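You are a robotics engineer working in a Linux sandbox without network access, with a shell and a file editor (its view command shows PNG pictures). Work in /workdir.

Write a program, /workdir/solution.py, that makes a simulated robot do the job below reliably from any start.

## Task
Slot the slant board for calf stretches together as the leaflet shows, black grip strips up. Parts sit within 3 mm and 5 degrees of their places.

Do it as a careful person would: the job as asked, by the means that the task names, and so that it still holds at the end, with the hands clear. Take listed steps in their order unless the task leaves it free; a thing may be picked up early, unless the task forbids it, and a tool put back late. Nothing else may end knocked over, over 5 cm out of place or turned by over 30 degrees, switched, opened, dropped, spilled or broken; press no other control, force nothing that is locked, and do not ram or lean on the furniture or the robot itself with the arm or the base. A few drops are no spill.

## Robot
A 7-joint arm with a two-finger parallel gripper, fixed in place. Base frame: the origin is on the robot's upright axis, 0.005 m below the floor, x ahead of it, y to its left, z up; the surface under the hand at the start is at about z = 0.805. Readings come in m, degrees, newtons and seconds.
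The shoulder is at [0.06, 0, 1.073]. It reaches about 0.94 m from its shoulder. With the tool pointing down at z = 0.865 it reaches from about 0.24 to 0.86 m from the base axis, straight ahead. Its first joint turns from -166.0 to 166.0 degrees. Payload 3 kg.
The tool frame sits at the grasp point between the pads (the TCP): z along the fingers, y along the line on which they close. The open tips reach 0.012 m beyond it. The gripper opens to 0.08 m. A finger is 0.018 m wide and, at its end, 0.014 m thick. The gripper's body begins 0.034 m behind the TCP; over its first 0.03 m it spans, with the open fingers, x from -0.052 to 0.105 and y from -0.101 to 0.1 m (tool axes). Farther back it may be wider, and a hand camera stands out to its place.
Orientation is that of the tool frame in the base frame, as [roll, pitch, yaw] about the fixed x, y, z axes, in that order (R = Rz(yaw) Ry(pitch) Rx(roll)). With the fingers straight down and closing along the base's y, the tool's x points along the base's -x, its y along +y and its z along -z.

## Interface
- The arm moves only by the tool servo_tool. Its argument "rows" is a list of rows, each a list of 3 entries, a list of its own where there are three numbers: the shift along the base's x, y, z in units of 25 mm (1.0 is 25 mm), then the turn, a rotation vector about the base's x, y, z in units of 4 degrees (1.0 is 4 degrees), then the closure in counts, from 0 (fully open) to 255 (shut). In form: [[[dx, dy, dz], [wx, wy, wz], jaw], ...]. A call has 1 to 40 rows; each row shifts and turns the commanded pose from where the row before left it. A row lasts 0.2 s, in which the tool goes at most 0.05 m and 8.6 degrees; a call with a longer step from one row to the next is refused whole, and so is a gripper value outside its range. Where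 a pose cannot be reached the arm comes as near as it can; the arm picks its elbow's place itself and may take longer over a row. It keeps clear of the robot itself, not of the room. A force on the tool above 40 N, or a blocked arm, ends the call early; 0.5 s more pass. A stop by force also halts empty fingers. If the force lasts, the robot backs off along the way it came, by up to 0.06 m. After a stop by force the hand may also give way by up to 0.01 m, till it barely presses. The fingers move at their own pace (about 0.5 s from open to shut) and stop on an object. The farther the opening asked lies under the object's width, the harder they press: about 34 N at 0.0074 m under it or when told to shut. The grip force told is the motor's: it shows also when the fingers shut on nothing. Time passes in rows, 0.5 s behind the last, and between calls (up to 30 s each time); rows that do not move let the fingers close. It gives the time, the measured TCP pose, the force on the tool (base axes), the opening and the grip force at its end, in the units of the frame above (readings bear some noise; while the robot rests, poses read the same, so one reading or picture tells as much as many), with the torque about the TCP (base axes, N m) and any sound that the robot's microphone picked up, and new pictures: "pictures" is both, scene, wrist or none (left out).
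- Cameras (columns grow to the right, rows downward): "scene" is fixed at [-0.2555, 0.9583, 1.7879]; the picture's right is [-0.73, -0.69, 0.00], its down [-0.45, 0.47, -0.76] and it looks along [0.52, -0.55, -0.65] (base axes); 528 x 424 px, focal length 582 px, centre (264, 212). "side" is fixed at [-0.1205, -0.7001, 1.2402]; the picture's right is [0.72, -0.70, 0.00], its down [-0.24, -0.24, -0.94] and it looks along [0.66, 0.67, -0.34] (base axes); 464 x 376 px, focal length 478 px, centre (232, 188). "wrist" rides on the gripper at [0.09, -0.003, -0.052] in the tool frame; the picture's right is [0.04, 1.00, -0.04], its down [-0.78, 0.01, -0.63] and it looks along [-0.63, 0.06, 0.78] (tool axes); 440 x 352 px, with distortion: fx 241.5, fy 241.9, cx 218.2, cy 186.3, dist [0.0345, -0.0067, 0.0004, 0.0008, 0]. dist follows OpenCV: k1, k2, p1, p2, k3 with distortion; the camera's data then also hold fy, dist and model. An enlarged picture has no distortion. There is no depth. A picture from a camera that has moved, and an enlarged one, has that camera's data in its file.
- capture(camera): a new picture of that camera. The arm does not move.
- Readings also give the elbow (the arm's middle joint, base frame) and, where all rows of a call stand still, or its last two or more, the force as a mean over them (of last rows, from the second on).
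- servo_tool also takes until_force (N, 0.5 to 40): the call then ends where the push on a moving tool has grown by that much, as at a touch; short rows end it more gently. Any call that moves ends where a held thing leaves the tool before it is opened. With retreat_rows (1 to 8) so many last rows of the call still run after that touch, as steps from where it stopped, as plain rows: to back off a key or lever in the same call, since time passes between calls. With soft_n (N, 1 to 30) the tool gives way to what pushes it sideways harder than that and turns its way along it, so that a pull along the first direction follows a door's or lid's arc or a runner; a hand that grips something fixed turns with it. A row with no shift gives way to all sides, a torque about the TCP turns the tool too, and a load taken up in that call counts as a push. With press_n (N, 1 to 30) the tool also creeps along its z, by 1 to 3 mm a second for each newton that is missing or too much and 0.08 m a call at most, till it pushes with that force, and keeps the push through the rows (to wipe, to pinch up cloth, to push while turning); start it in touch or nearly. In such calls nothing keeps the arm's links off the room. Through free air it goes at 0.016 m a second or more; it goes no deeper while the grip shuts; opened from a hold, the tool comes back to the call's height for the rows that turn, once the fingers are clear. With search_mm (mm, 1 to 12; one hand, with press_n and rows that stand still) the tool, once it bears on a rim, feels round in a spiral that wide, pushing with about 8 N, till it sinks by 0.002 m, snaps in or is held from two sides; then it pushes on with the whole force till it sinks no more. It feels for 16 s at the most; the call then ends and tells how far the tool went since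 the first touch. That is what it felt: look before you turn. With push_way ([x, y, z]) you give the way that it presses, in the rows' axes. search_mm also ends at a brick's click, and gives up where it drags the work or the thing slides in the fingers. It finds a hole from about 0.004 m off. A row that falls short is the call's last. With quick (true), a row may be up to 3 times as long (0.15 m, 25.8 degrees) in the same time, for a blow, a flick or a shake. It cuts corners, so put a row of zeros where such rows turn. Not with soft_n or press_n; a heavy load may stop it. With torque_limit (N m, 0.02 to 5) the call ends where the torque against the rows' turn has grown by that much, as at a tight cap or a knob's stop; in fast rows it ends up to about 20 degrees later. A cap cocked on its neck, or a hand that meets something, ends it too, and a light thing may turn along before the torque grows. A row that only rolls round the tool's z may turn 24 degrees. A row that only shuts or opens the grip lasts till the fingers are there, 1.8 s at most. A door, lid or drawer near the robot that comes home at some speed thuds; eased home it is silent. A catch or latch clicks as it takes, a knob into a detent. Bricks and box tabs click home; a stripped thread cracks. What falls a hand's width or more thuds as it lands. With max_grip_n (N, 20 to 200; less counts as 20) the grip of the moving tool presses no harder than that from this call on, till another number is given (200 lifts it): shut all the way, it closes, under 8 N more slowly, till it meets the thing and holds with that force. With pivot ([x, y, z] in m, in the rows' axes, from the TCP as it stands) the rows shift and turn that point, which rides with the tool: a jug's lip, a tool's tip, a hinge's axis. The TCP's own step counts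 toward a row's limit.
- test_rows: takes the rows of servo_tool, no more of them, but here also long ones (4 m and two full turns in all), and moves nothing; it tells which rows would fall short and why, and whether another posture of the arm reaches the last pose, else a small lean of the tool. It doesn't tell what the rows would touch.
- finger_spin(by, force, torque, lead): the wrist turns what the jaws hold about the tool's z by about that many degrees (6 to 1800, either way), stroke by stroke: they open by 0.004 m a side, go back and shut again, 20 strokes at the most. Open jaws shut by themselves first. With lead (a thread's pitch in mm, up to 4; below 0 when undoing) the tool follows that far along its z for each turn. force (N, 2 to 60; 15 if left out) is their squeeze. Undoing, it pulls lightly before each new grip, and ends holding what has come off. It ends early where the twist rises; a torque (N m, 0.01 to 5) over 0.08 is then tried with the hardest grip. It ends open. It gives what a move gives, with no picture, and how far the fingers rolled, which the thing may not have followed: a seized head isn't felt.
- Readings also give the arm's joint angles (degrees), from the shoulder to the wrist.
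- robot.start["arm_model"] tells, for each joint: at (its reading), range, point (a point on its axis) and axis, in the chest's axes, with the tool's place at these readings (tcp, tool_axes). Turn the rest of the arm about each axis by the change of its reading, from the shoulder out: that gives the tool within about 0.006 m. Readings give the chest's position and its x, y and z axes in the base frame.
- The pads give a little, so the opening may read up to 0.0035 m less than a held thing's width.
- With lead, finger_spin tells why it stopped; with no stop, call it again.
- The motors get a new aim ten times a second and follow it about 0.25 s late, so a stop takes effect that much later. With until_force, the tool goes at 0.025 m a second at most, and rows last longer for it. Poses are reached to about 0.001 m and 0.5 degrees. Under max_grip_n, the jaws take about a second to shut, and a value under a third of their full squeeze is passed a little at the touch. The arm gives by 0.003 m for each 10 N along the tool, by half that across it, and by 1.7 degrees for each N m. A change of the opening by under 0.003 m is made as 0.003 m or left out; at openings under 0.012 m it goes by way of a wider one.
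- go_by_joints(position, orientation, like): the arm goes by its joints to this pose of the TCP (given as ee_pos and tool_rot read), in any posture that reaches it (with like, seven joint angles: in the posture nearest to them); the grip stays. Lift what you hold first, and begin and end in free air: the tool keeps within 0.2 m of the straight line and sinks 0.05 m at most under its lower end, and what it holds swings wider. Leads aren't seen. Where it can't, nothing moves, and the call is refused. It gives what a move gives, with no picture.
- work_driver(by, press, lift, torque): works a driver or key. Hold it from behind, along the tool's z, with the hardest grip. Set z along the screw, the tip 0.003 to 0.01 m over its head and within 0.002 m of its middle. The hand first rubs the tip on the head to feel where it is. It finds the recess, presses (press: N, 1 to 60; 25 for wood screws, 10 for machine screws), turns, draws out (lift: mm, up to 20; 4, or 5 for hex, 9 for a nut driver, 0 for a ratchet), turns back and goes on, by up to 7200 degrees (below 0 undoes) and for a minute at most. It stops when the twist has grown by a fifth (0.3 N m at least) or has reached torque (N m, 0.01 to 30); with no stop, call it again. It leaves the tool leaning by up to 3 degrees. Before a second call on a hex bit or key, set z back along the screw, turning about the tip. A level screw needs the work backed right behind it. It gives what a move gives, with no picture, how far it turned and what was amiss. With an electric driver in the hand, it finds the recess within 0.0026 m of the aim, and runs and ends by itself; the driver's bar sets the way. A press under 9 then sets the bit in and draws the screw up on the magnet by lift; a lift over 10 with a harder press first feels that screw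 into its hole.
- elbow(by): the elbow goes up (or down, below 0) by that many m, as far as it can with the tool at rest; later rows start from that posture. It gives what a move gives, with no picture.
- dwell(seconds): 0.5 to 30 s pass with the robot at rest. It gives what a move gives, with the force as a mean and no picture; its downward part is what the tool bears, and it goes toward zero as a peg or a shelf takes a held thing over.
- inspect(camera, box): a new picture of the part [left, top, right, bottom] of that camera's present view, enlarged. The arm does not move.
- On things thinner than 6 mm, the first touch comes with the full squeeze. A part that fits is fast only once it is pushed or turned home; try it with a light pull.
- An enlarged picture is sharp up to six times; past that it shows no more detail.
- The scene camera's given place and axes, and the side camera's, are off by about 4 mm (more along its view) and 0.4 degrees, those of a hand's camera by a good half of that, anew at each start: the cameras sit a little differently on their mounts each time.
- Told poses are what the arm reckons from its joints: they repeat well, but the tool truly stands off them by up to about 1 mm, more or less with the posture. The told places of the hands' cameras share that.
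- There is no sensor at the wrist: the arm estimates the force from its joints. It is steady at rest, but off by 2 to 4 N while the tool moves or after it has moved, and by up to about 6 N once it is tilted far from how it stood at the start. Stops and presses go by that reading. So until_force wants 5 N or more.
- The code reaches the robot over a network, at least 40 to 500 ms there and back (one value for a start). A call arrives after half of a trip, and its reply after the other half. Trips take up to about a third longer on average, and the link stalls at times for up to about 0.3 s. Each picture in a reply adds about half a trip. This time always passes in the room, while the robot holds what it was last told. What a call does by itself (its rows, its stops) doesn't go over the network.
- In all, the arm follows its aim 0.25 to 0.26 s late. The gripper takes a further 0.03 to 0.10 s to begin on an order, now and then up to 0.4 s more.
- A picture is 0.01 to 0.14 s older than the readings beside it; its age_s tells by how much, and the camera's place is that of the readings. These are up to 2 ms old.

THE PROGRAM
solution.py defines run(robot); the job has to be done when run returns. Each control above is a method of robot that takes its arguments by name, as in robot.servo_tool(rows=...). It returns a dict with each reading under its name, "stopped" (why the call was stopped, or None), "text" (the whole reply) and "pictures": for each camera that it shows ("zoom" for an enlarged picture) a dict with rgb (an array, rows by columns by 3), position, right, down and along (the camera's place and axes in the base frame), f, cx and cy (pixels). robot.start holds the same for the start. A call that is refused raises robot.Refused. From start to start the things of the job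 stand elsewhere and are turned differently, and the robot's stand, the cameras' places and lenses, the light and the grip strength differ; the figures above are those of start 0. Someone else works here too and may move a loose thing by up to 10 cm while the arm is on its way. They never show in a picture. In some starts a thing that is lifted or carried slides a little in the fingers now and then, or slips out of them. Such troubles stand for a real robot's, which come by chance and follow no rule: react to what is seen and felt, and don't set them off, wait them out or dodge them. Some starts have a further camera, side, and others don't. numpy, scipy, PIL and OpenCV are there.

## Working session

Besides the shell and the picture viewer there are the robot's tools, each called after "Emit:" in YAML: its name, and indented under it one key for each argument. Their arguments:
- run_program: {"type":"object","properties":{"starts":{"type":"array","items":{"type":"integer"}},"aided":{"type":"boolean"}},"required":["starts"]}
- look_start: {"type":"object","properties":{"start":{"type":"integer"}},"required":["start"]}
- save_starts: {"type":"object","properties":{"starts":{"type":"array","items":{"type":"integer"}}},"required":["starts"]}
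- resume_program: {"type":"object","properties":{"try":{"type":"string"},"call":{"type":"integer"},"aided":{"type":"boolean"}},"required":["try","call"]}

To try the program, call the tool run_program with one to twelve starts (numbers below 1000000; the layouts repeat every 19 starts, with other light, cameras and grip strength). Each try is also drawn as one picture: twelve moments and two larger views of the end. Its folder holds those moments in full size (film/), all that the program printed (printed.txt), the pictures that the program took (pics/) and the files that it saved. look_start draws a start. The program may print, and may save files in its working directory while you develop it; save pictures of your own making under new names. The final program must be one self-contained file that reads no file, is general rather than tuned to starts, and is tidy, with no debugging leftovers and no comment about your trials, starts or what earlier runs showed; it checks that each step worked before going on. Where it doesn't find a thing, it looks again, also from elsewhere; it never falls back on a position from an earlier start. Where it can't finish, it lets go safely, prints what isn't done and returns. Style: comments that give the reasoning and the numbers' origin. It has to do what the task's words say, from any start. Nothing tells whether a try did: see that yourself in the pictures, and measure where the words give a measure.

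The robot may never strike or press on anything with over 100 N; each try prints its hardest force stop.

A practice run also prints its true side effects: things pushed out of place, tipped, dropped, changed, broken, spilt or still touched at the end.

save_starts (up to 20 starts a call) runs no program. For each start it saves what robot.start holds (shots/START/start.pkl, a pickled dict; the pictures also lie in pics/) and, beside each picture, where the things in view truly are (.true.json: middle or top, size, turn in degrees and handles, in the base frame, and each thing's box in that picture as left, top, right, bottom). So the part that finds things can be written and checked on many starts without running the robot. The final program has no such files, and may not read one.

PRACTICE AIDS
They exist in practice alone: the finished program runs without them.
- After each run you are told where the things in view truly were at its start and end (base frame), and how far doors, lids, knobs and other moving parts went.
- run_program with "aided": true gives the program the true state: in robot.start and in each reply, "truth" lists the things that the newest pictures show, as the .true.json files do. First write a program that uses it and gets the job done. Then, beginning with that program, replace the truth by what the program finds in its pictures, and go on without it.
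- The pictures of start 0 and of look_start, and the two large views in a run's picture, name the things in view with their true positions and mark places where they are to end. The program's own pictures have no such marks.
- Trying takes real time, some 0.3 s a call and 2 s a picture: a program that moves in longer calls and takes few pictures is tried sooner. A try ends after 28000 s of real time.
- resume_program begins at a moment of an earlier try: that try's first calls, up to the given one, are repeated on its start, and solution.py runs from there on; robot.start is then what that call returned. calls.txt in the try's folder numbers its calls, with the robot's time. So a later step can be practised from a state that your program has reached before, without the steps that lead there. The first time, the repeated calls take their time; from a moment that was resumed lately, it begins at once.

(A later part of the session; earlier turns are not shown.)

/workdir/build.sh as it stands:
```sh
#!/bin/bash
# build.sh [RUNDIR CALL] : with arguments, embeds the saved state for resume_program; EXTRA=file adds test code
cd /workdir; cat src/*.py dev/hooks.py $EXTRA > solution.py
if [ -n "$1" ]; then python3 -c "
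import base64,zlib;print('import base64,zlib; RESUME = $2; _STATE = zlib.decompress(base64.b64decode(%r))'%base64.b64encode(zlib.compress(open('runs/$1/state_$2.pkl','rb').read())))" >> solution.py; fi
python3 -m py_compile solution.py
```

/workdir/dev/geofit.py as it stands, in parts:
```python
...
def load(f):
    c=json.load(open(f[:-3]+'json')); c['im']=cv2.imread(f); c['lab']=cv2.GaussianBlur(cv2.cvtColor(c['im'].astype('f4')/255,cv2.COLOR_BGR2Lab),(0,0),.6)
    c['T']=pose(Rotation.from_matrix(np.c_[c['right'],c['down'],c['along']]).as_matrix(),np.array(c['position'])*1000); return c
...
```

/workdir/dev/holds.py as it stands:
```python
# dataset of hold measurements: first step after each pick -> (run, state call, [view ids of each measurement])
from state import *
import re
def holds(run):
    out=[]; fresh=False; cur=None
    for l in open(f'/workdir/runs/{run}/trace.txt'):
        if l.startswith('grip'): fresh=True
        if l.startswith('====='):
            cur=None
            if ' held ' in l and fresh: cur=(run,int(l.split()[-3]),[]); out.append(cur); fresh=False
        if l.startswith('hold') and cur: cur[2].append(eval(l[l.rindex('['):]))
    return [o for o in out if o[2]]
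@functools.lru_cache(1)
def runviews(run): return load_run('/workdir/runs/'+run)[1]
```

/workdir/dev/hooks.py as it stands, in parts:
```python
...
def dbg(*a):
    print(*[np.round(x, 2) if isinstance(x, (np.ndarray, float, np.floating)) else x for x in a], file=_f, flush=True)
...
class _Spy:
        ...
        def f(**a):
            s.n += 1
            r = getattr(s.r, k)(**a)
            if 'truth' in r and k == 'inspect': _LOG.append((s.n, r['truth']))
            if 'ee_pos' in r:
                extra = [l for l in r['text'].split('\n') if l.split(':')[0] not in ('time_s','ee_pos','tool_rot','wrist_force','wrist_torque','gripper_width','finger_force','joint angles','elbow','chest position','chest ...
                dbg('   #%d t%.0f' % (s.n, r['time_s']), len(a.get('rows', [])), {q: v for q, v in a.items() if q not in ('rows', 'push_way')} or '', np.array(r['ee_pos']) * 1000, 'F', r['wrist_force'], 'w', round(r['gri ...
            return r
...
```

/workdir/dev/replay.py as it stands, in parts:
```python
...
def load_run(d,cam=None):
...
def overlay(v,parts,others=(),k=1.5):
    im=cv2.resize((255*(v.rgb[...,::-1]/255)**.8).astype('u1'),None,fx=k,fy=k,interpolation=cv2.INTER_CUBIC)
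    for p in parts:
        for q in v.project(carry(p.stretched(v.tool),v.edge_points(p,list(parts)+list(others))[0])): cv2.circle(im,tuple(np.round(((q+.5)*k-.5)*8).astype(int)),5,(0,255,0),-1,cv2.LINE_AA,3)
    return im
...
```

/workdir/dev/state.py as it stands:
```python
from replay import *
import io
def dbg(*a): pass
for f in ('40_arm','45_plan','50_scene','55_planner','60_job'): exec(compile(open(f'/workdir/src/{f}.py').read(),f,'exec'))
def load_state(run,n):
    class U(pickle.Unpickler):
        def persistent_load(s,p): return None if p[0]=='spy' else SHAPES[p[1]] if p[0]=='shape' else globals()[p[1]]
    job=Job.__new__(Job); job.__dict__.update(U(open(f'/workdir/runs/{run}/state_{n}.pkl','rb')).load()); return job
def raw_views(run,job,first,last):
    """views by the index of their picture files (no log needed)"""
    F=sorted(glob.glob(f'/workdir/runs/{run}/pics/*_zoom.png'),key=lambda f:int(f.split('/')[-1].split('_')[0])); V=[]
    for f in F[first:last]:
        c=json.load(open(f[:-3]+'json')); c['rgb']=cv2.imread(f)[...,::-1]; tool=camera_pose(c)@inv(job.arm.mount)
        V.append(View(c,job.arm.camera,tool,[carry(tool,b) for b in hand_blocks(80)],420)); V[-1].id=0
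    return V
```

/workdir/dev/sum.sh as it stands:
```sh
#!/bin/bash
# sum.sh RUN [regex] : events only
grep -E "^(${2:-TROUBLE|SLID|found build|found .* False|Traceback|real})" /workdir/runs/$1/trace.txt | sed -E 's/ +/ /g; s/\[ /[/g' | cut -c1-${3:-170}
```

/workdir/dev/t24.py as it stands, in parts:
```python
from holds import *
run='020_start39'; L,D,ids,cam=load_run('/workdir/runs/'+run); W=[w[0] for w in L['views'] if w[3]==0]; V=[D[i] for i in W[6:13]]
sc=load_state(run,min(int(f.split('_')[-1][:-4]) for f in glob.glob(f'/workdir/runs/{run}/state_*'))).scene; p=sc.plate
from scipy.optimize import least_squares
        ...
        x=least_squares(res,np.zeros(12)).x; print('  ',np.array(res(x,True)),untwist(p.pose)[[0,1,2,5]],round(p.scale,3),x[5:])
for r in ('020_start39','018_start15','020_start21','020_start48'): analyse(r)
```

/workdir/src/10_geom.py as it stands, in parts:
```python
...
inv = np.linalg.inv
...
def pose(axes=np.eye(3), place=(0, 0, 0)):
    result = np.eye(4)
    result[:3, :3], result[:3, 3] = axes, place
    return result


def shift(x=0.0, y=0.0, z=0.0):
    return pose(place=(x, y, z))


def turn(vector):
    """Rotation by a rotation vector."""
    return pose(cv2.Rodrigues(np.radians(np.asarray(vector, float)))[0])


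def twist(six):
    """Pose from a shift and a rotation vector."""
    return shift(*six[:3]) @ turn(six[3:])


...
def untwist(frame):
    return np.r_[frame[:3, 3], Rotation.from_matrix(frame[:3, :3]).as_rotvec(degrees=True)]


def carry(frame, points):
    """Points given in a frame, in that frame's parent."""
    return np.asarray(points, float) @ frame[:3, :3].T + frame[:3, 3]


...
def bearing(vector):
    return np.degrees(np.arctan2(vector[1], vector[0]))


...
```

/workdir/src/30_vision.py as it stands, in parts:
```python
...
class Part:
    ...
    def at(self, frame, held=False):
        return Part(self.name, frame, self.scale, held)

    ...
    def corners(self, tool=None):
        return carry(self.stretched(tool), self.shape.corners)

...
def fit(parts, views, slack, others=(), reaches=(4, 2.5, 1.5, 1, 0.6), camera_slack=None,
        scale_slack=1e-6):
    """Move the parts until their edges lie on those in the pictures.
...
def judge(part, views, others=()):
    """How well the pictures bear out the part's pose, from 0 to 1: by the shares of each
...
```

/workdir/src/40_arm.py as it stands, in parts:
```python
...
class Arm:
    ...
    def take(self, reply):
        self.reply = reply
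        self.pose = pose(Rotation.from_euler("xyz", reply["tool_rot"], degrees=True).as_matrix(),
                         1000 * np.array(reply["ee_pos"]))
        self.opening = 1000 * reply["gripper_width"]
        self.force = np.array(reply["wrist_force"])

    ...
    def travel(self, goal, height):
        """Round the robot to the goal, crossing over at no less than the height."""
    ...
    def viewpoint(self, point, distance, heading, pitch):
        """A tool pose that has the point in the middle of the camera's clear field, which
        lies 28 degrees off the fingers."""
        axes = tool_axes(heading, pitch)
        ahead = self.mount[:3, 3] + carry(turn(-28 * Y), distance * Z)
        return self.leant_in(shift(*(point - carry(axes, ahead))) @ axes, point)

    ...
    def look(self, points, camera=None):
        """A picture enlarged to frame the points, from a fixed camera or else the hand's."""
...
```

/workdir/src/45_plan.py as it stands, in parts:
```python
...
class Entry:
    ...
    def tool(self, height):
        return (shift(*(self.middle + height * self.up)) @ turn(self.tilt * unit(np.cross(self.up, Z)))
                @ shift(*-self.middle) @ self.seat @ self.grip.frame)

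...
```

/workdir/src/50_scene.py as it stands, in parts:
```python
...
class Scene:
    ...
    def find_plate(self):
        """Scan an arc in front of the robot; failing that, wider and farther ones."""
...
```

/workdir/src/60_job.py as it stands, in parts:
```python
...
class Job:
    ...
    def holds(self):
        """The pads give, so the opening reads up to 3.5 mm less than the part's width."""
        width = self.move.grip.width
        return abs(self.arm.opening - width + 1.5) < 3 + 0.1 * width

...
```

```bash
cd /workdir/dev && cat > t25.py <<'EOF'
from holds import *
for run in ('020_start39','018_start15','020_start21','020_start48','020_start55'):
    L,D,ids,cam=load_run('/workdir/runs/'+run); W=[w[0] for w in L['views'] if w[3]==0]
    job=load_state(run,min(int(f.split('_')[-1][:-4]) for f in glob.glob(f'/workdir/runs/{run}/state_*')))
    print(run); p=job.scene.plate
    F=sorted(glob.glob(f'/workdir/runs/{run}/pics/*_zoom.json'),key=lambda f:int(f.split('/')[-1].split('_')[0]))
    for i in W[6:13]:
        v=D[i]; q=p.at(p.pose)
        for _ in range(2): fit([q],[v],[10,10,10,1,1,3],(),(8,8,5,3,2,1,.6))
        print(i,untwist(inv(v.tool@job.arm.mount)@v.told),json.load(open(F[ids.index(i)])).get('age_s'),'own fit',untwist(inv(p.pose)@q.pose),round(judge(q,[v]),2))
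EOF
python3 t25.py
```

```text
020_start39
14 [ 0.31 -0.37 -0.89  0.08 -0.05 -0.19] 0.029 own fit [ 0.51 -0.69 -0.09  0.22  0.06 -0.19] 0.96
18 [ 0.24  0.21 -0.37  0.11 -0.06 -0.11] 0.031 own fit [-0.4   0.06  0.08  0.38 -0.4  -0.03] 0.93
20 [ 0.3  -0.33 -0.23 -0.01  0.01 -0.08] 0.037 own fit [-0.1  -0.04 -0.56  0.4   0.03  0.03] 0.95
22 [ 0.48 -0.17 -0.27  0.06 -0.02 -0.11] 0.033 own fit [ 0.25 -3.34 -0.37  0.32  0.03  0.06] 0.91
25 [ 0.43  0.32 -0.37 -0.04 -0.05 -0.06] 0.03 own fit [-0.66 -1.14  0.82  0.53 -0.42 -0.1 ] 0.96
27 [ 0.41  0.   -0.16 -0.04 -0.11 -0.07] 0.027 own fit [-0.38  0.01  0.39 -0.07  0.07  0.13] 0.92
29 [ 0.46 -0.05 -0.34  0.08 -0.15 -0.06] 0.033 own fit [ 0.06  0.09 -0.16 -0.14 -0.13 -0.03] 0.92
018_start15
14 [ 0.05 -0.   -0.8  -0.08  0.08  0.02] 0.123 own fit [-0.46  0.1   0.74 -0.02 -0.23 -0.02] 0.97
18 [-0.17  0.08 -0.22  0.04  0.02 -0.12] 0.118 own fit [-0.03  0.2  -0.48 -0.08 -0.1   0.06] 0.9
20 [ 0.08  0.09  0.09  0.01 -0.06 -0.06] 0.108 own fit [ 0.04 -0.1   0.03  0.07 -0.09 -0.06] 0.97
22 [ 0.07 -0.11  0.11 -0.01 -0.01 -0.09] 0.105 own fit [-0.21  0.21  0.06 -0.   -0.13 -0.02] 0.96
24 [-0.14  0.52 -0.14  0.02 -0.07 -0.05] 0.123 own fit [ 0.5  -0.18 -0.12 -0.06 -0.08 -0.09] 0.95
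26 [-0.06  0.21  0.17 -0.09 -0.06 -0.11] 0.104 own fit [-0.02 -0.51 -0.17  0.17  0.26 -0.02] 0.93
28 [ 0.29 -0.13 -0.16  0.01 -0.12  0.02] 0.116 own fit [ 0.18 -0.02 -0.07  0.15  0.2  -0.11] 0.91
020_start21
14 [ 0.07 -0.19  0.17  0.1   0.05  0.05] 0.048 own fit [-0.24 -0.13 -0.29 -0.17 -0.2   0.01] 0.9
18 [-0.45 -0.55  0.21 -0.09 -0.04 -0.07] 0.029 own fit [ 0.14 -0.11 -0.1   0.04 -0.03  0.01] 0.96
20 [-0.08 -0.35 -0.27  0.    0.    0.1 ] 0.037 own fit [-0.04  0.07  0.1  -0.03 -0.   -0.  ] 0.96
22 [ 0.01 -0.35 -0.08  0.08  0.05  0.05] 0.048 own fit [ 0.06  0.12  0.25 -0.08  0.01  0.03] 0.96
24 [-0.01 -0.27 -0.1   0.12  0.09 -0.05] 0.034 own fit [-0.18 -0.25 -0.68 -0.03 -0.04  0.01] 0.95
26 [ 0.24 -0.3   0.7  -0.02  0.2   0.07] 0.054 own fit [ 0.1   0.13  0.31 -0.17  0.04  0.01] 0.95
28 [-0.23 -0.51 -0.29 -0.16  0.1   0.09] 0.042 own fit [-0.08  0.62  0.28 -0.18 -0.12  0.03] 0.94
020_start48
14 [ 0.1  -0.29 -0.13  0.02 -0.04  0.06] 0.043 own fit [-0.05 -0.01 -0.11 -0.12 -0.15  0.  ] 0.95
18 [-0.22 -0.2  -0.13 -0.01 -0.02  0.16] 0.024 own fit [ 0.   -0.   -0.3  -0.08 -0.11  0.02] 0.9
20 [ 0.22 -0.15 -0.13  0.01 -0.04  0.04] 0.037 own fit [ 0.03  0.05 -0.18  0.03  0.01 -0.  ] 0.96
22 [ 0.4  -0.16 -0.34 -0.   -0.14  0.02] 0.039 own fit [-0.03 -0.05  0.34  0.02 -0.04  0.02] 0.97
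24 [ 0.41 -0.07 -0.64 -0.01 -0.02  0.03] 0.041 own fit [-0.07 -0.11  0.02  0.07 -0.09 -0.05] 0.88
26 [-0.23 -0.36 -0.01 -0.04 -0.05  0.04] 0.028 own fit [ 0.03  0.03  0.41 -0.03 -0.12  0.02] 0.95
28 [ 0.25  0.28 -0.37  0.03  0.02  0.04] 0.032 own fit [ 0.09 -0.18  0.01  0.18  0.07 -0.07] 0.94
020_start55
14 [ 0.41 -0.75 -0.42 -0.    0.09 -0.02] 0.036 own fit [ 0.06 -0.11 -0.03 -0.04 -0.07 -0.02] 0.95
18 [ 0.27 -0.43  0.09  0.04  0.03 -0.08] 0.055 own fit [-0.14  0.22 -0.6  -0.06 -0.27  0.05] 0.94
20 [ 0.32 -0.3  -0.01 -0.03  0.03  0.1 ] 0.031 own fit [-0.05 -0.06 -0.25  0.16 -0.01 -0.02] 0.97
22 [ 0.2  -0.82 -0.3  -0.03 -0.03 -0.01] 0.053 own fit [ 0.05 -0.09  0.04  0.07 -0.02 -0.01] 0.96
24 [-0.14  0.17 -0.1   0.07  0.06 -0.02] 0.053 own fit [ 0.06 -0.02  0.35  0.16 -0.11 -0.08] 0.95
26 [ 0.13 -0.16 -0.01 -0.05 -0.13 -0.02] 0.053 own fit [-0.08  0.14  0.48  0.14  0.04  0.04] 0.9
28 [ 0.74 -0.22 -0.08  0.07 -0.13 -0.02] 0.037 own fit [ 0.16 -0.14 -0.    0.15  0.05 -0.04] 0.92
```

```bash
cd /workdir/dev && cat > t26.py <<'EOF'
from holds import *
run='020_start39'
L,D,ids,cam=load_run('/workdir/runs/'+run); W=[w[0] for w in L['views'] if w[3]==0]
job=load_state(run,33); p=job.scene.plate; ims=[]
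for i in (20,22):
    v=D[i]; q=p.at(p.pose)
    for _ in range(2): fit([q],[v],[10,10,10,1,1,3],(),(8,8,5,3,2,1,.6))
    ims.append(np.hstack([overlay(v,[p],k=1.6),overlay(v,[q],k=1.6)]))
cv2.imwrite('/workdir/pics/a.png',np.vstack(ims))
EOF
python3 t26.py
```

```text
(no output)
```

View /workdir/pics/a.png

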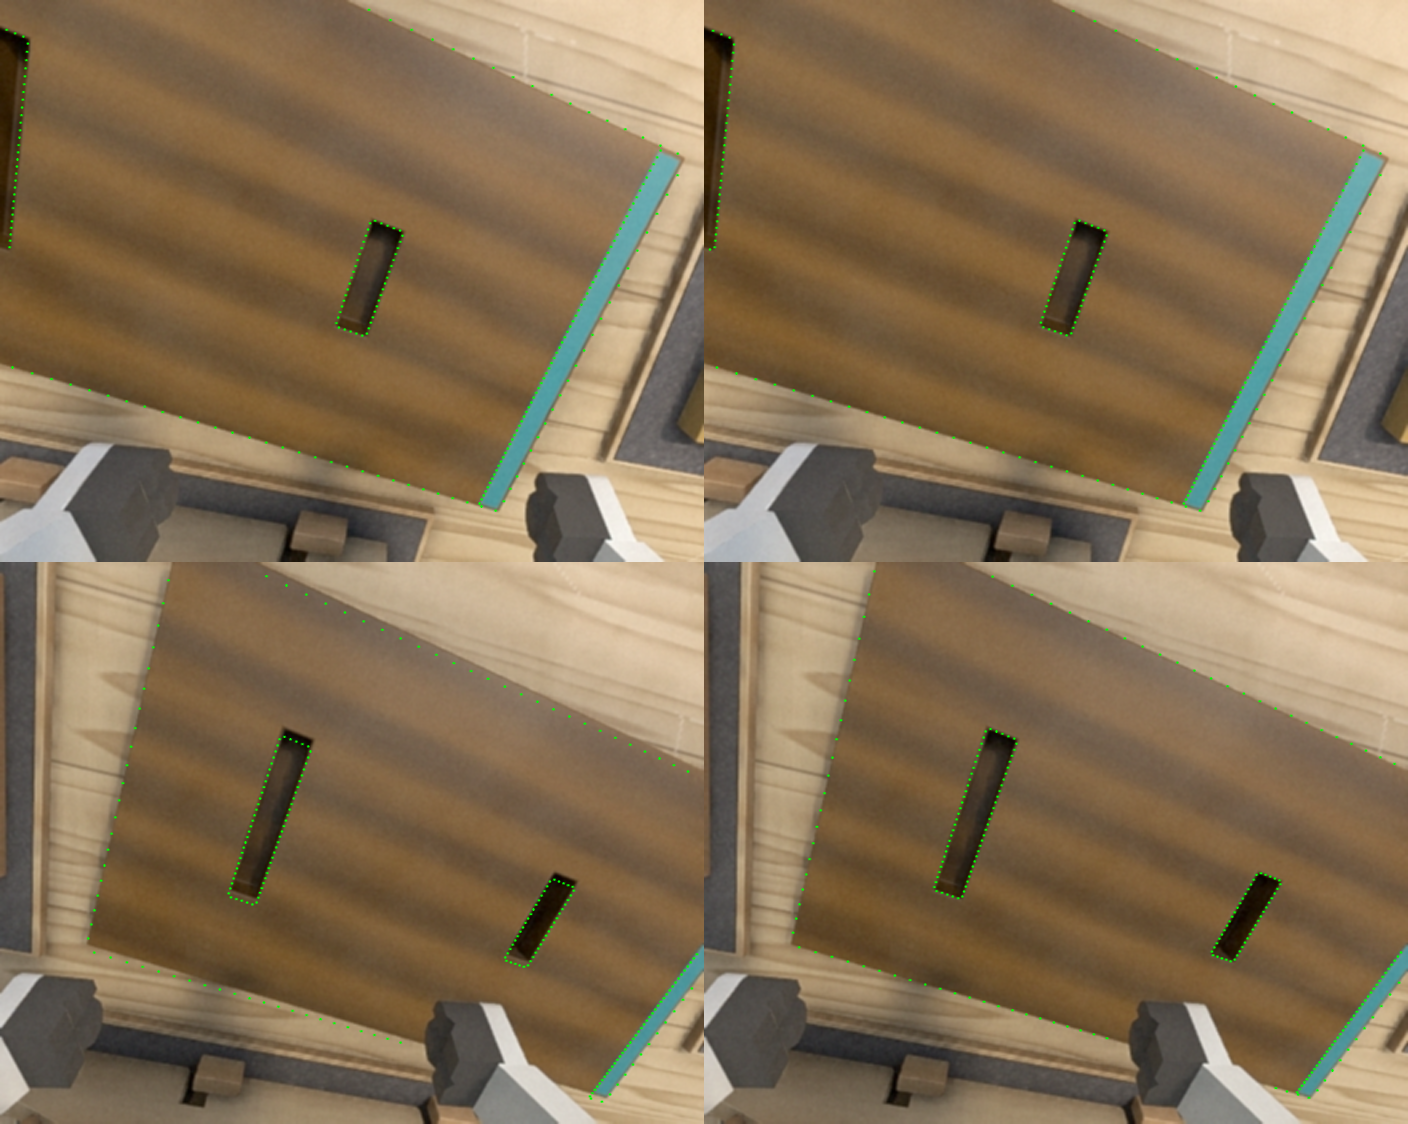

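```bash
cd /workdir; for r in runs/018_* runs/020_*; do echo -n "$r: "; awk '$4=="inspect" && p=="servo_tool"{d=$2-t; if(d<1.5){s+=d;n++}} {t=$2;p=$4} END{print s/n}' $r/calls.txt; done
```

```text
runs/018_start12: 0.212587
runs/018_start15: 0.16087
runs/018_start18: 0.168067
runs/018_start21: 0.236364
runs/018_start22: 0.0831933
runs/018_start25: 0.122222
runs/018_start26: 0.0617647
runs/018_start30: 0.202192
runs/018_start32: 0.385714
runs/020_start21: 0.233582
runs/020_start30: 0.204959
runs/020_start32: 0.385185
runs/020_start39: 0.0910615
runs/020_start43: 0.114211
runs/020_start46: 0.266667
runs/020_start48: 0.138571
runs/020_start55: 0.203704
```

```bash
cd /workdir && cat > dev/x_cal.py <<'EOF'

def _work(self):
    scene, arm = self.scene, self.arm
    scene.find_plate(); plate = scene.plate
    plate.pose = shift(*plate.pose[:3, 3]) @ turn(bearing(plate.pose[:3, 0]) * Z)
    azimuth = bearing(plate.pose[:3, 3] - arm.shoulder)
    for x, distance, hand, pitch in ((0, 400, 0, 30), (0, 330, -80, 10), (-70, 190, 0, 15),
                                     (70, 190, 0, 15), (0, 330, 0, -10), (0, 260, 90, 15),
                                     (0, 330, 170, 0), (70, 190, 90, 15), (-70, 190, 90, 15), (70, 190, 0, 15),(0, 190, 0, 15), (-70, 190, 0, 15), (-70, 190, -90, 15), (70, 190, -90, 15)):
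        goal = arm.viewpoint(carry(plate.pose, x * X), distance, azimuth + hand, pitch)
        arm.travel(goal, scene.table + 205)
        a = arm.look(plate.corners()); p0 = arm.pose
        b = arm.look(plate.corners())
        arm.take(arm.robot.dwell(seconds=1.5))
        c = arm.look(plate.corners())
        dbg('settle', untwist(inv(c.told) @ a.told), untwist(inv(c.told) @ b.told), 'tool', untwist(inv(arm.pose) @ p0), 'mount', untwist(inv(arm.pose @ arm.mount) @ c.told))
    return True
Job.work = _work
EOF
EXTRA=dev/x_cal.py ./build.sh
```

```text
(no output)
```

Emit:
run_program:
  starts: [39,26]
  aided: true

```text
start 39: the program ran to its end; ended at 108 s after 84 calls; force stops 0; side effects: none; picture: runs/021_start39/film.png
truly, at the start (base frame, m): base plate middle [0.547, 0.068, 0.819], turned -98.0 degrees; low cross rib middle [0.528, -0.159, 0.85], turned 87.0 degrees; tall cross rib middle [0.527, -0.228, 0.871], turned 89.0 degrees; wedge side middle [0.702, 0.02, 0.888], turned 88.0 degrees; wedge side middle [0.777, 0.017, 0.888], turned 88.0 degrees; heel bar middle [0.499, -0.297, 0.835], turned 113.0 degrees; tread slat middle [0.499, 0.584, 0.822], turned -48.0 degrees; tread slat middle [0.526, 0.445, 0.825], turned 100.0 degrees; tread slat middle [0.505, 0.372, 0.825], turned 97.0 degrees; tread slat middle [0.511, 0.308, 0.825], turned 90.0 degrees; tread slat middle [0.493, -0.431, 0.823], turned 121.0 degrees; tread board middle [0.521, 0.399, 0.812], turned -90.0 degrees
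truly, at the end (base frame, m): base plate middle [0.547, 0.068, 0.819], turned -98.0 degrees; low cross rib middle [0.528, -0.159, 0.85], turned 87.0 degrees; tall cross rib middle [0.527, -0.228, 0.871], turned 89.0 degrees; wedge side middle [0.702, 0.02, 0.888], turned 88.0 degrees; wedge side middle [0.777, 0.017, 0.888], turned 88.0 degrees; heel bar middle [0.499, -0.297, 0.835], turned 113.0 degrees; tread slat middle [0.499, 0.584, 0.822], turned -48.0 degrees; tread slat middle [0.526, 0.445, 0.825], turned 100.0 degrees; tread slat middle [0.505, 0.372, 0.825], turned 97.0 degrees; tread slat middle [0.511, 0.308, 0.825], turned 90.0 degrees; tread slat middle [0.493, -0.431, 0.823], turned 121.0 degrees; wedge board middle [0.739, 0.019, 0.821], turned -92.0 degrees; rib board middle [0.527, -0.266, 0.82], turned -91.0 degrees; add key middle [0.698, -0.297, 0.867], slid to -0.0 (shut 0.0, open 0.002); middle bench drawer middle [0.576, 0.059, 0.677], slid to 0.0432 (shut 0.0, open 0.36); start key middle [0.697, -0.337, 0.867], slid to -0.0 (shut 0.0, open 0.002)
truly, parts that move: mat spray trigger turns from 0 (shut) to 20 (open) degrees: -0 at the start, -0 to -0 on the way, -0 at the end; add key slides from 0 (shut) to 2 (open) mm: -0 at the start, -0 to -0 on the way, -0 at the end; start key slides from 0 (shut) to 2 (open) mm: -0 at the start, -0 to -0 on the way, -0 at the end; clear key slides from 0 (shut) to 2 (open) mm: -0 at the start, -0 to -0 on the way, -0 at the end; middle bench drawer slides from 0 (shut) to 360 (open) mm: 43.2 at the start, 43.2 to 43.2 on the way, 43.2 at the end
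The slant board is put together.

start 26: the program ran to its end; ended at 110 s after 85 calls; force stops 0; side effects: none; picture: runs/021_start26/film.png
truly, at the start (base frame, m): base plate middle [0.443, 0.066, 0.801], turned -91.0 degrees; low cross rib middle [0.485, -0.123, 0.826], turned 87.0 degrees; tall cross rib middle [0.48, -0.209, 0.847], turned 83.0 degrees; wedge side middle [0.664, 0.052, 0.862], turned 97.0 degrees; wedge side middle [0.729, 0.059, 0.862], turned 97.0 degrees; heel bar middle [0.457, -0.254, 0.815], turned 75.0 degrees; tread slat middle [0.486, 0.551, 0.804], turned 59.0 degrees; tread slat middle [0.458, 0.437, 0.807], turned 82.0 degrees; tread slat middle [0.468, 0.358, 0.807], turned 93.0 degrees; tread slat middle [0.497, 0.29, 0.807], turned 99.0 degrees; tread slat middle [0.515, -0.478, 0.799], turned 84.0 degrees; tread board middle [0.479, 0.384, 0.796], turned -86.0 degrees
truly, at the end (base frame, m): base plate middle [0.443, 0.066, 0.801], turned -91.0 degrees; low cross rib middle [0.485, -0.123, 0.826], turned 87.0 degrees; tall cross rib middle [0.48, -0.209, 0.847], turned 83.0 degrees; wedge side middle [0.664, 0.052, 0.862], turned 97.0 degrees; wedge side middle [0.729, 0.059, 0.862], turned 97.0 degrees; heel bar middle [0.457, -0.254, 0.815], turned 75.0 degrees; tread slat middle [0.486, 0.551, 0.804], turned 59.0 degrees; tread slat middle [0.458, 0.437, 0.807], turned 82.0 degrees; tread slat middle [0.468, 0.358, 0.807], turned 93.0 degrees; tread slat middle [0.497, 0.29, 0.807], turned 99.0 degrees; tread slat middle [0.515, -0.478, 0.799], turned 84.0 degrees; rib board middle [0.476, -0.242, 0.802], turned -97.0 degrees; wedge board middle [0.697, 0.056, 0.803], turned -83.0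 degrees; add key middle [0.665, -0.256, 0.851], slid to -0.0 (shut 0.0, open 0.002); start key middle [0.659, -0.296, 0.851], slid to -0.0 (shut 0.0, open 0.002); middle bench drawer middle [0.575, 0.061, 0.66], slid to 0.0 (shut 0.0, open 0.36)
truly, parts that move: add key slides from 0 (shut) to 2 (open) mm: -0 at the start, -0 to -0 on the way, -0 at the end; middle bench drawer slides from 0 (shut) to 360 (open) mm: 0 at the start, 0 to 0 on the way, 0 at the end; start key slides from 0 (shut) to 2 (open) mm: -0 at the start, -0 to -0 on the way, -0 at the end
The slant board is put together.
```

```bash
cd /workdir && for s in 39 26; do dev/sum.sh 021_start$s settle 220; echo; done; python3 -c "
import pickle;L=pickle.load(open('runs/021_start39/log.pkl','rb'));print([t for t in L['truth'][10][1]['things'] if 'plate' in t['name']] if isinstance(L['truth'][10][1],dict) else [t for t in L['truth'][10][1] if 'plate' in t['name']])"
```

```text
settle [-0.3 -0.08 0.18 0.04 -0.05 -0.05] [-0.3 -0.07 0.08 -0.01 0.01 -0.01] tool [0.12 0.3 -0.28 0.2 0.1 0.17] mount [0.3 -0.21 -0.38 -0.02 -0.01 -0.07]
settle [0.04 -0.04 -0.13 0. 0. 0.06] [0. 0.04 -0.09 -0.01 0.01 0.03] tool [-0.06 -0.13 -0.01 -0.12 0. 0.1 ] mount [-0.07 -0.34 0.01 0.05 -0.01 -0.02]
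settle [-0.01 -0.1 0.28 0.04 0.02 0. ] [-0. -0.03 0.09 0.01 0.01 0.01] tool [-0.12 -0.1 0.49 0.03 0.1 -0.1 ] mount [0.16 -0.15 -0.45 0.03 -0.03 -0.12]
settle [-0.12 0.04 0.11 0.02 0.01 0.03] [-0.03 0.06 0.13 0.01 -0. 0.02] tool [-0.08 -0.31 0.08 -0.1 -0. 0. ] mount [-0.14 -0.28 -0.29 -0.01 0.03 -0.09]
settle [0.22 -0.1 0.04 0.01 0.01 0.02] [0. -0.07 0.07 0.01 0.01 0.02] tool [0.14 -0.18 0.08 -0.1 0.1 -0. ] mount [-0.15 -0.17 -0.45 0.04 -0.01 -0.05]
settle [-0.04 -0.11 -0.36 0.01 0.05 -0.06] [-0.1 -0.05 0.08 0.01 0.04 -0.02] tool [0.31 0.13 -0.44 -0.07 0. -0.1 ] mount [0.3 0.29 -0.23 0.01 -0.08 -0.04]
settle [0.01 -0.14 0.03 0. 0.02 -0.06] [0.01 -0.08 -0.06 -0.01 0.02 -0.03] tool [-0.1 0.1 0.3 -0. -0.1 -0.1] mount [-0.08 -0.1 -0.26 0.02 -0.12 -0.11]
settle [-0.02 0.09 0.03 0.01 0.01 0.04] [0.09 -0.01 0.11 0.01 0.01 0.02] tool [-0.1 -0.01 -0.03 -0. 0. 0. ] mount [0.09 0.03 -0.16 0.01 -0.14 -0.13]
settle [-0. -0.03 0.09 0.01 -0.01 0.01] [-0. -0.03 0.09 0. -0. 0.01] tool [-0.15 -0.01 0.17 -0. 0. 0. ] mount [0.33 0.1 -0.46 -0.02 -0.1 -0.09]
settle [-0.03 0.06 0.13 -0. 0. 0.01] [-0.12 0.04 0.11 -0.01 -0. 0.01] tool [-0. -0. 0. 0. 0.1 0. ] mount [0.58 0.3 -0.4 0.07 -0.04 -0.06]
settle [-0.12 0.1 -0.07 0.01 0. 0. ] [-0. 0. 0. 0.01 0. 0.01] tool [0.05 -0.2 -0.09 -0. 0. 0. ] mount [0.27 -0.25 -0.29 0.04 -0.05 -0.07]
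settle [0.19 -0.02 0.21 0.03 0.02 -0.01] [0.09 -0.01 0.11 0.02 0.01 -0. ] tool [-0.02 0.31 0.3 -0.1 0.1 -0. ] mount [0.13 -0.45 -0.46 -0.01 0.04 0. ]
settle [-0. -0.03 0.09 0.03 -0.01 0.02] [-0.03 0.06 0.12 0.01 -0.01 0.01] tool [0.04 0.01 0.22 0. 0. -0. ] mount [0.22 -0.16 -0.29 0.04 -0.04 -0.05]
settle [-0.05 0.12 0.25 0.02 -0.02 0. ] [-0.05 0.12 0.25 0.01 -0.02 -0. ] tool [-0.26 -0.12 0.24 0.1 0.1 -0. ] mount [0.25 -0.14 -0.57 0.15 -0.04 -0.11]

settle [-0.21 0.07 0.02 0.01 0.01 0.08] [-0.11 0.09 0.02 0.01 0. 0.05] tool [-0. -0.3 0.11 -0.15 -0. 0.09] mount [-0.38 0.1 -0.02 -0.01 0.04 0.08]
settle [-0. 0.05 -0.09 0. -0.01 0.08] [-0. 0.05 -0.09 0.01 -0. 0.05] tool [0.02 -0. -0.1 -0.02 0. 0.1 ] mount [-0.31 0.27 0.17 0.01 0.07 0.06]
settle [0.1 0.02 0.22 0.04 0.01 -0.01] [0.1 -0.03 0.09 0.01 0.01 -0. ] tool [-0.16 0.08 0.16 0. 0.1 -0. ] mount [-0.33 0.29 0.23 -0.01 -0. 0.07]
settle [-0.11 0.04 0.13 0.04 0.01 0.01] [-0.1 -0.05 0.09 0.02 0. 0.01] tool [0.11 -0.08 0.03 -0.1 0.1 -0. ] mount [-0.52 0.22 0.1 -0. 0.03 0.06]
settle [0. -0. 0. -0. 0.01 -0.01] [0. -0. 0. -0. 0.01 -0.01] tool [-0.02 0.1 0. 0. -0. 0. ] mount [-0.37 0.02 0.29 -0.08 0.02 0.01]
settle [-0.08 -0.22 0.23 0.02 0.03 0.01] [0.01 -0.13 0.05 0.01 0.02 -0. ] tool [-0.06 -0.1 0.29 0.1 -0. 0. ] mount [-0.2 0.19 -0.02 0.07 -0.06 -0.06]
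settle [0.1 -0.13 0.15 -0.01 -0.01 -0.01] [0. -0.06 0.08 -0.01 -0. -0. ] tool [-0. 0. 0.2 0. -0.1 0. ] mount [-0.45 0.02 -0.24 0.1 -0.02 0.04]
settle [-0.01 0.08 -0.18 0.01 -0.02 0.03] [-0.01 0.05 0.13 0.01 -0.01 0.02] tool [0.1 0. -0.39 -0.1 0.1 0. ] mount [-0.57 0.2 0. 0.1 -0.02 -0.04]
settle [-0. 0.01 0.22 0.03 0.01 -0.01] [0. -0.04 0.09 0.01 0. -0.01] tool [-0.16 -0.12 0.27 -0. -0. 0. ] mount [-0.39 0.2 0.24 0.01 -0.02 -0.04]
settle [-0.02 0.22 -0.01 0.03 -0. 0.01] [0. 0. -0. 0.02 -0. 0. ] tool [-0.04 0.08 -0.32 0. 0.1 -0. ] mount [-0.65 0.32 0.04 0.02 0.04 0.02]
settle [-0.02 0.14 0.17 0.03 -0. 0.02] [-0.01 0.09 0.04 0.01 -0. 0.02] tool [-0.22 -0.03 0.05 0. 0.1 -0. ] mount [-0.33 0.21 -0.13 0. 0.01 0. ]
settle [-0.02 0.14 0.17 0.01 0.01 0.02] [-0.01 0.05 0.13 0. 0.01 0.01] tool [-0.17 -0.13 -0.05 -0. 0. 0. ] mount [-0.53 0.25 0.26 -0.02 0. -0.02]
settle [-0.1 -0.01 -0. 0. 0.02 -0. ] [0. -0.04 0.09 -0. 0.01 -0. ] tool [0.16 -0.3 -0.37 -0.1 -0. -0. ] mount [-0.11 0.16 0.25 0.04 0.1 0.07]
settle [0.09 0.06 0.13 0.01 0.03 -0.01] [0.09 0.06 0.13 0. 0.01 -0. ] tool [-0.04 0.1 0.09 0.03 0. -0.1 ] mount [-0.4 -0.08 0.18 0.07 0.08 0.01]

[{'name': 'base plate', 'centre': [0.547, 0.068, 0.819], 'size': [0.31, 0.182, 0.021], 'yaw': -98.0, 'tilt': 0, 'foot_top_z': [0.808, 0.83]}]
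```

```bash
cd /workdir/dev && cat > t27.py <<'EOF'
from holds import *
from scipy.optimize import least_squares
def alone(p,V):
    S=[]
    for v in V:
        q=p.at(p.pose)
        for _ in range(2): fit([q],[v],[10,10,10,1,1,3],(),(8,5,3,2,1,.6))
        S.append((v.told,inv(v.pose)@q.pose,judge(q,[v])))
    return S
def solve(p,S,z=None,sig=(.4,.4,.5,.25,.25,.08)):
    def res(x,each=False):
        P=p.pose@twist(np.r_[x[:3],0,0,x[3]]); E=twist(x[5:])
        R=np.array([untwist(inv(P)@t@E@pose(c[:3,:3],c[:3,3]*(1+x[4]))) for t,c,_ in S])
        if each: return R,P,E,p.scale*(1+x[4])
        return np.r_[(R/sig).ravel(),x[5:]/[2.5,2.5,5,.3,.3,.3],0 if z is None else (P[2,3]-z)/.1]
    return res(least_squares(res,np.zeros(11)).x,True)
if __name__=='__main__':
  for run,old in (('021_start39','020_start39'),('021_start26','018_start26')):
    L,D,ids,cam=load_run('/workdir/runs/'+run); job=load_state(old,min(int(f.split('_')[-1][:-4]) for f in glob.glob(f'/workdir/runs/{old}/state_*'))); p=job.scene.plate; cam.error=job.arm.camera.error
    p.pose=shift(*p.pose[:3,3])@turn(bearing(p.pose[:3,0])*Z)
    print('old',untwist(p.pose),untwist(cam.error))
    for k in (0,2):
        S=alone(p,[D[i] for i in ids[6+k::3]])
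        for SS in (S[:7],S):
            R,P,E,s=solve(p,SS); print(len(SS),untwist(P),untwist(E),s)
        print(np.c_[R,[s[2] for s in S]])
EOF
python3 t27.py; grep -E '^   #' ../runs/021_start39/trace.txt | grep seconds | sed 's/.* q //' | cut -c1-40
```

```text
old [548.4   67.5  830.9   -0.    -0.   -96.73] [-2.39  0.36 -3.47 -0.36  0.66 -0.84]
7 [547.91  67.98 830.3   -0.    -0.   -97.82] [-0.99  2.32 -2.78 -0.09  0.31  0.21] 1.0673365240972832
14 [547.69  68.41 830.19  -0.    -0.   -97.91] [-0.62  2.15 -2.87 -0.11  0.26  0.31] 1.0680710385874428
[[ 1.37 -0.   -0.59  0.13 -0.3  -0.21  0.96]
 [ 0.42  0.86 -0.36  0.35 -0.17 -0.07  0.94]
 [-0.31 -0.11 -0.09  0.16 -0.06 -0.01  0.95]
 [ 0.3  -0.47  0.    0.02 -0.13  0.04  0.94]
 [-0.    0.06  0.49  0.16 -0.08 -0.01  0.94]
 [-0.29  0.33  0.48  0.11 -0.25  0.06  0.94]
 [ 0.81  0.69 -0.17  0.21 -0.42 -0.03  0.92]
 [-0.5  -0.16  0.43  0.17 -0.22  0.09  0.93]
 [-0.85 -0.11  0.53  0.05 -0.2   0.09  0.92]
 [-0.17 -0.14 -0.03  0.03 -0.12  0.02  0.93]
 [ 0.03 -0.28 -0.08  0.05 -0.16 -0.02  0.96]
 [-0.27 -0.18 -0.09  0.19 -0.08 -0.02  0.95]
 [-0.32 -0.07 -0.39  0.29 -0.15  0.    0.95]
 [-0.2  -0.43 -0.11  0.29 -0.    0.07  0.94]]
7 [547.84  67.97 830.28  -0.    -0.   -97.83] [-0.99  2.24 -2.79 -0.1   0.3   0.21] 1.067251698770631
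14 [547.66  68.43 830.25  -0.    -0.   -97.91] [-0.55  2.19 -2.91 -0.1   0.25  0.32] 1.0679718373820828
[[ 1.41  0.05 -0.46  0.11 -0.33 -0.21  0.95]
 [ 0.39  0.89 -0.43  0.35 -0.19 -0.07  0.93]
 [-0.24 -0.05 -0.13  0.13 -0.08 -0.    0.95]
 [ 0.24 -0.44 -0.07  0.03 -0.14  0.03  0.94]
 [ 0.03  0.    0.47  0.14 -0.09 -0.01  0.95]
 [-0.16  0.2   0.63  0.13 -0.26  0.06  0.93]
 [ 0.79  0.54 -0.28  0.22 -0.42 -0.03  0.92]
 [-0.5  -0.08  0.36  0.19 -0.22  0.08  0.94]
 [-0.88 -0.01  0.58 -0.04 -0.23  0.12  0.93]
 [-0.18 -0.13  0.03  0.05 -0.13  0.01  0.92]
 [-0.05 -0.28 -0.14  0.07 -0.17 -0.02  0.96]
 [-0.27 -0.2  -0.03  0.19 -0.08 -0.02  0.94]
 [-0.36 -0.07 -0.4   0.32 -0.15 -0.01  0.96]
 [-0.21 -0.43 -0.14  0.35 -0.06  0.08  0.94]]
old [442.86  66.42 810.61  -0.    -0.   -91.07] [-2.01  4.94  0.99  0.03  0.16 -0.01]
7 [442.84  66.42 809.98  -0.    -0.   -91.1 ] [-1.93  4.32  1.57 -0.04  0.14  0.01] 0.9322620209707226
14 [442.77  66.43 809.92  -0.    -0.   -91.14] [-1.84  4.47  1.37 -0.01  0.12  0.05] 0.9329048155051931
[[ 0.08  0.01  0.03 -0.09 -0.2  -0.01  0.97]
 [ 0.02  0.15 -0.02  0.29  0.02  0.01  0.94]
 [ 0.02  0.04 -0.06  0.14 -0.05 -0.04  0.97]
 [-0.06  0.22  0.12  0.04 -0.03  0.    0.95]
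 [-0.07  0.17  0.08  0.08 -0.08 -0.05  0.96]
 [ 0.29 -0.29  0.48  0.01 -0.13  0.05  0.89]
 [-0.29  0.17 -0.18  0.03 -0.07 -0.    0.94]
 [ 0.01  0.01  0.04  0.15  0.01 -0.04  0.95]
 [-0.1  -0.09  0.   -0.1  -0.1   0.05  0.95]
 [ 0.13 -0.05  0.16  0.05 -0.04 -0.01  0.95]
 [-0.1  -0.15  0.09  0.05 -0.1   0.01  0.97]
 [ 0.05 -0.09 -0.17  0.16 -0.04  0.    0.97]
 [ 0.12  0.12 -0.47  0.03 -0.04 -0.02  0.97]
 [-0.09 -0.21 -0.1   0.2  -0.02  0.04  0.95]]
7 [442.86  66.48 810.11  -0.    -0.   -91.12] [-1.89  4.36  1.46 -0.03  0.14  0.03] 0.9322145744456983
14 [442.77  66.48 810.06  -0.    -0.   -91.14] [-1.82  4.51  1.28 -0.01  0.12  0.06] 0.9328721862690794
[[ 0.2  -0.04  0.05 -0.07 -0.21  0.    0.97]
 [-0.    0.25 -0.04  0.25  0.01  0.    0.95]
 [ 0.05  0.1  -0.1   0.14 -0.03 -0.03  0.97]
 [-0.08  0.17  0.14  0.06 -0.01  0.    0.95]
 [-0.11  0.1   0.01  0.08 -0.07 -0.04  0.95]
 [ 0.09 -0.11  0.41  0.07 -0.08  0.01  0.86]
 [-0.21  0.13 -0.12  0.04 -0.08 -0.    0.94]
 [ 0.11 -0.04  0.08  0.13  0.01 -0.03  0.95]
 [-0.13 -0.1  -0.03 -0.11 -0.13  0.06  0.94]
 [ 0.08 -0.07  0.16  0.03 -0.03  0.    0.96]
 [-0.12 -0.19  0.05  0.04 -0.1   0.02  0.97]
 [ 0.07 -0.07 -0.21  0.14 -0.05  0.    0.97]
 [ 0.11  0.03 -0.31  0.04  0.   -0.03  0.95]
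 [-0.06 -0.16 -0.1   0.19 -0.04  0.03  0.95]]
[ 30  22 -30  78   7 111  -7]
[ 40 -12 -31 129   4  62  80]
[ 41  17 -29 116  10  64  -1]
[ 35  12 -36 123   5  61 -12]
[ 23 -36 -17 157 -13  48   9]
[ 37  -3 -25 132 -20  54 -72]
[  33    3  -27  115    1   61 -171]
[ 34   0 -28 140 -22  41 -74]
[ 39   8 -18 129 -16  47 -65]
[ 31  11 -32 124   4  61 -11]
[ 33  13 -27 121   6  62  -5]
[ 38  17 -25 115   9  64   0]
[ 36   4 -27 134  25  43  72]
[ 32   1 -39 137  21  47  60]
```

```bash
cd /workdir/dev && cat > t28.py <<'EOF'
from t27 import *
def solve2(p,S,z=None,sig=(.3,.3,.4,.2,.2,.07),sag=.15):
    def res(x,each=False):
        P=p.pose@twist(np.r_[x[:3],0,0,x[3]]); E=twist(x[5:11])
        R=np.array([untwist(inv(P)@pose((turn(np.r_[x[11:],0])@t)[:3,:3],t[:3,3])@E@pose(c[:3,:3],c[:3,3]*(1+x[4]))) for t,c,_ in S])
        if each: return R,P,E,p.scale*(1+x[4]),x[11:]
        return np.r_[(R/sig).ravel(),x[5:]/[2.5,2.5,5,.3,.3,.3,sag,sag],0 if z is None else (P[2,3]-z)/.1]
    return res(least_squares(res,np.zeros(13)).x,True)
if __name__=='__main__':
  for run,old in (('021_start39','020_start39'),('021_start26','018_start26')):
    L,D,ids,cam=load_run('/workdir/runs/'+run); job=load_state(old,min(int(f.split('_')[-1][:-4]) for f in glob.glob(f'/workdir/runs/{old}/state_*'))); p=job.scene.plate; cam.error=job.arm.camera.error
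    p.pose=shift(*p.pose[:3,3])@turn(bearing(p.pose[:3,0])*Z)
    S=alone(p,[D[i] for i in ids[6::3]])
    for SS in (S[:7],S[:9],S):
        R,P,E,s,g=solve2(p,SS); print(len(SS),untwist(P),untwist(E),round(s,4),g,R.std(0))
  for run in sorted(os.path.basename(r) for r in glob.glob('/workdir/runs/020_*')+glob.glob('/workdir/runs/018_start1[258]')):
    L,D,ids,cam=load_run('/workdir/runs/'+run); W=[w[0] for w in L['views'] if w[3]==0]
    job=load_state(run,min(int(f.split('_')[-1][:-4]) for f in glob.glob(f'/workdir/runs/{run}/state_*'))); p=job.scene.plate; E0=cam.error
    p.pose=shift(*p.pose[:3,3])@turn(bearing(p.pose[:3,0])*Z); S=alone(p,[D[i] for i in W[6:13]]); H=holds(run)[:5]; print(run)
    for name,E in (('old',E0),('ls ',solve(p,S,p.pose[2,3])[2]),('sag',solve2(p,S,p.pose[2,3])[2])):
        cam.error=E; out=[]
        for _,n,vs in H:
            held=load_state(run,n).scene.held; q=held.at(held.pose,True); fit([q],[D[vs[0][0]]],[1.5,2,1.5,.15,.8,1],(),(5,3,2,1,.6))
            if judge(q,[D[vs[0][0]]])>.7 and held.name!='slat':
                d=q.pose@inv(held.pose); out.append(untwist(d)[[1,5]])
        print('  ',name,untwist(E),'hold across, yaw',np.median(out,0),np.std(out,0))
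EOF
sed -i 's/^from t27 import \*/from t27 import *\nimport os/' t28.py; python3 t28.py
```

```text
7 [547.3   69.2  830.57  -0.    -0.   -97.93] [-0.2   2.29 -3.11 -0.13  0.16  0.26] 1.0677 [0.25 0.13] [0.44 0.26 0.51 0.05 0.08 0.08]
9 [547.13  69.28 830.41  -0.    -0.   -97.94] [-0.13  1.84 -2.81 -0.17  0.16  0.3 ] 1.0674 [0.24 0.14] [0.44 0.32 0.54 0.06 0.09 0.09]
14 [547.09  69.33 830.55  -0.    -0.   -97.94] [-0.13  2.11 -3.29 -0.16  0.16  0.31] 1.0684 [0.23 0.15] [0.38 0.24 0.51 0.06 0.08 0.07]
7 [442.61  66.53 810.13  -0.    -0.   -91.09] [-1.89  4.32  1.33 -0.06  0.13  0.01] 0.9325 [0.02 0.05] [0.16 0.14 0.2  0.11 0.05 0.03]
9 [442.62  66.5  810.13  -0.    -0.   -91.09] [-1.91  4.38  1.23 -0.05  0.14  0.01] 0.9328 [0.02 0.05] [0.15 0.12 0.18 0.12 0.06 0.03]
14 [442.51  66.49 810.13  -0.    -0.   -91.14] [-1.81  4.47  1.12 -0.04  0.11  0.05] 0.933 [0.02 0.06] [0.13 0.14 0.21 0.1  0.05 0.03]
018_start12
   old [ 1.08  0.76 -1.74  0.1   0.25  0.02] hold across, yaw [ 0.02 -0.04] [0.32 0.02]
   ls  [ 1.16  0.7  -1.6   0.08  0.23  0.04] hold across, yaw [ 0.05 -0.02] [0.31 0.02]
   sag [ 1.28  0.68 -1.63  0.08  0.2   0.04] hold across, yaw [ 0.14 -0.01] [0.32 0.01]
018_start15
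   old [ 1.03 -1.63  4.13  0.04 -0.37 -0.01] hold across, yaw [0.75 0.09] [0.14 0.03]
   ls  [ 0.26 -1.6   3.88  0.04 -0.26 -0.01] hold across, yaw [0.14 0.05] [0.13 0.04]
   sag [-0.01 -1.69  3.86  0.03 -0.2  -0.02] hold across, yaw [-0.05  0.01] [0.14 0.04]
018_start18
   old [ 1.16 -0.74 -1.11 -0.03 -0.17  0.21] hold across, yaw [-0.42  0.04] [0.12 0.05]
   ls  [ 1.43 -0.95 -0.85 -0.05 -0.2   0.12] hold across, yaw [-0.2 -0. ] [0.12 0.04]
   sag [ 1.54 -1.09 -0.96 -0.07 -0.22  0.15] hold across, yaw [-0.15  0.02] [0.12 0.03]
020_start21
   old [-0.91 -1.52  0.97 -0.2   0.01 -0.08] hold across, yaw [-0.34 -0.03] [0.23 0.06]
   ls  [-0.76 -1.49  1.35 -0.22 -0.01 -0.09] hold across, yaw [-0.23 -0.01] [0.25 0.07]
   sag [-0.72 -1.23  1.55 -0.17 -0.02 -0.1 ] hold across, yaw [-0.2 -0. ] [0.25 0.06]
020_start30
   old [ 3.99 -1.34 -2.55 -0.15 -0.13 -0.04] hold across, yaw [0.12 0.08] [0.24 0.06]
   ls  [ 3.61 -1.33 -2.32 -0.15 -0.07 -0.04] hold across, yaw [-0.15  0.03] [0.25 0.07]
   sag [ 3.57 -1.4  -2.36 -0.16 -0.06 -0.05] hold across, yaw [-0.18  0.02] [0.25 0.07]
020_start32
   old [ 0.02 -0.98 -2.28 -0.04  0.2  -0.27] hold across, yaw [-0.65  0.01] [0.34 0.05]
   ls  [ 0.25 -1.42 -2.08 -0.11  0.16 -0.19] hold across, yaw [-0.55  0.1 ] [0.34 0.06]
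   sag [ 0.5  -1.33 -1.99 -0.09  0.12 -0.21] hold across, yaw [-0.34  0.09] [0.33 0.05]
020_start39
   old [-2.39  0.36 -3.47 -0.36  0.66 -0.84] hold across, yaw [-0.69 -0.96] [0.15 0.06]
   ls  [-1.5   2.41 -3.47 -0.11  0.36  0.18] hold across, yaw [-0.81 -0.05] [0.16 0.08]
   sag [-0.63  2.28 -3.52 -0.15  0.2   0.24] hold across, yaw [-0.23  0.08] [0.16 0.08]
020_start43
   old [-2.4   0.37 -4.28  0.29  0.04  0.03] hold across, yaw [-1.   0.1] [0.26 0.04]
   ls  [-1.65 -0.11 -3.79  0.22 -0.08 -0.03] hold across, yaw [-0.38  0.13] [0.26 0.08]
   sag [-1.18 -0.23 -3.83  0.19 -0.16 -0.  ] hold across, yaw [-0.06  0.2 ] [0.26 0.08]
020_start46
   old [ 0.4  -1.16 -3.   -0.12  0.05 -0.03] hold across, yaw [0.25 0.12] [0.31 0.06]
   ls  [ 0.14 -1.11 -2.73 -0.09  0.09 -0.  ] hold across, yaw [0.02 0.13] [0.31 0.06]
   sag [-0.13 -1.28 -2.87 -0.13  0.14 -0.02] hold across, yaw [-0.16  0.09] [0.31 0.06]
020_start48
   old [ 1.03  0.17 -2.86  0.01 -0.17  0.2 ] hold across, yaw [-0.  0.] [0.22 0.04]
   ls  [ 0.75  0.03 -2.51 -0.   -0.13  0.21] hold across, yaw [-0.22 -0.02] [0.22 0.05]
   sag [ 0.73 -0.03 -2.58 -0.02 -0.12  0.23] hold across, yaw [-0.25 -0.01] [0.22 0.05]
020_start55
   old [-0.68 -2.43  1.88 -0.19  0.14 -0.27] hold across, yaw [-0.31  0.05] [0.21 0.09]
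   ls  [-0.7  -2.02  1.87 -0.12  0.12 -0.11] hold across, yaw [-0.5   0.17] [0.21 0.1 ]
   sag [-0.83 -2.19  1.76 -0.15  0.14 -0.14] hold across, yaw [-0.56  0.13] [0.21 0.09]
```

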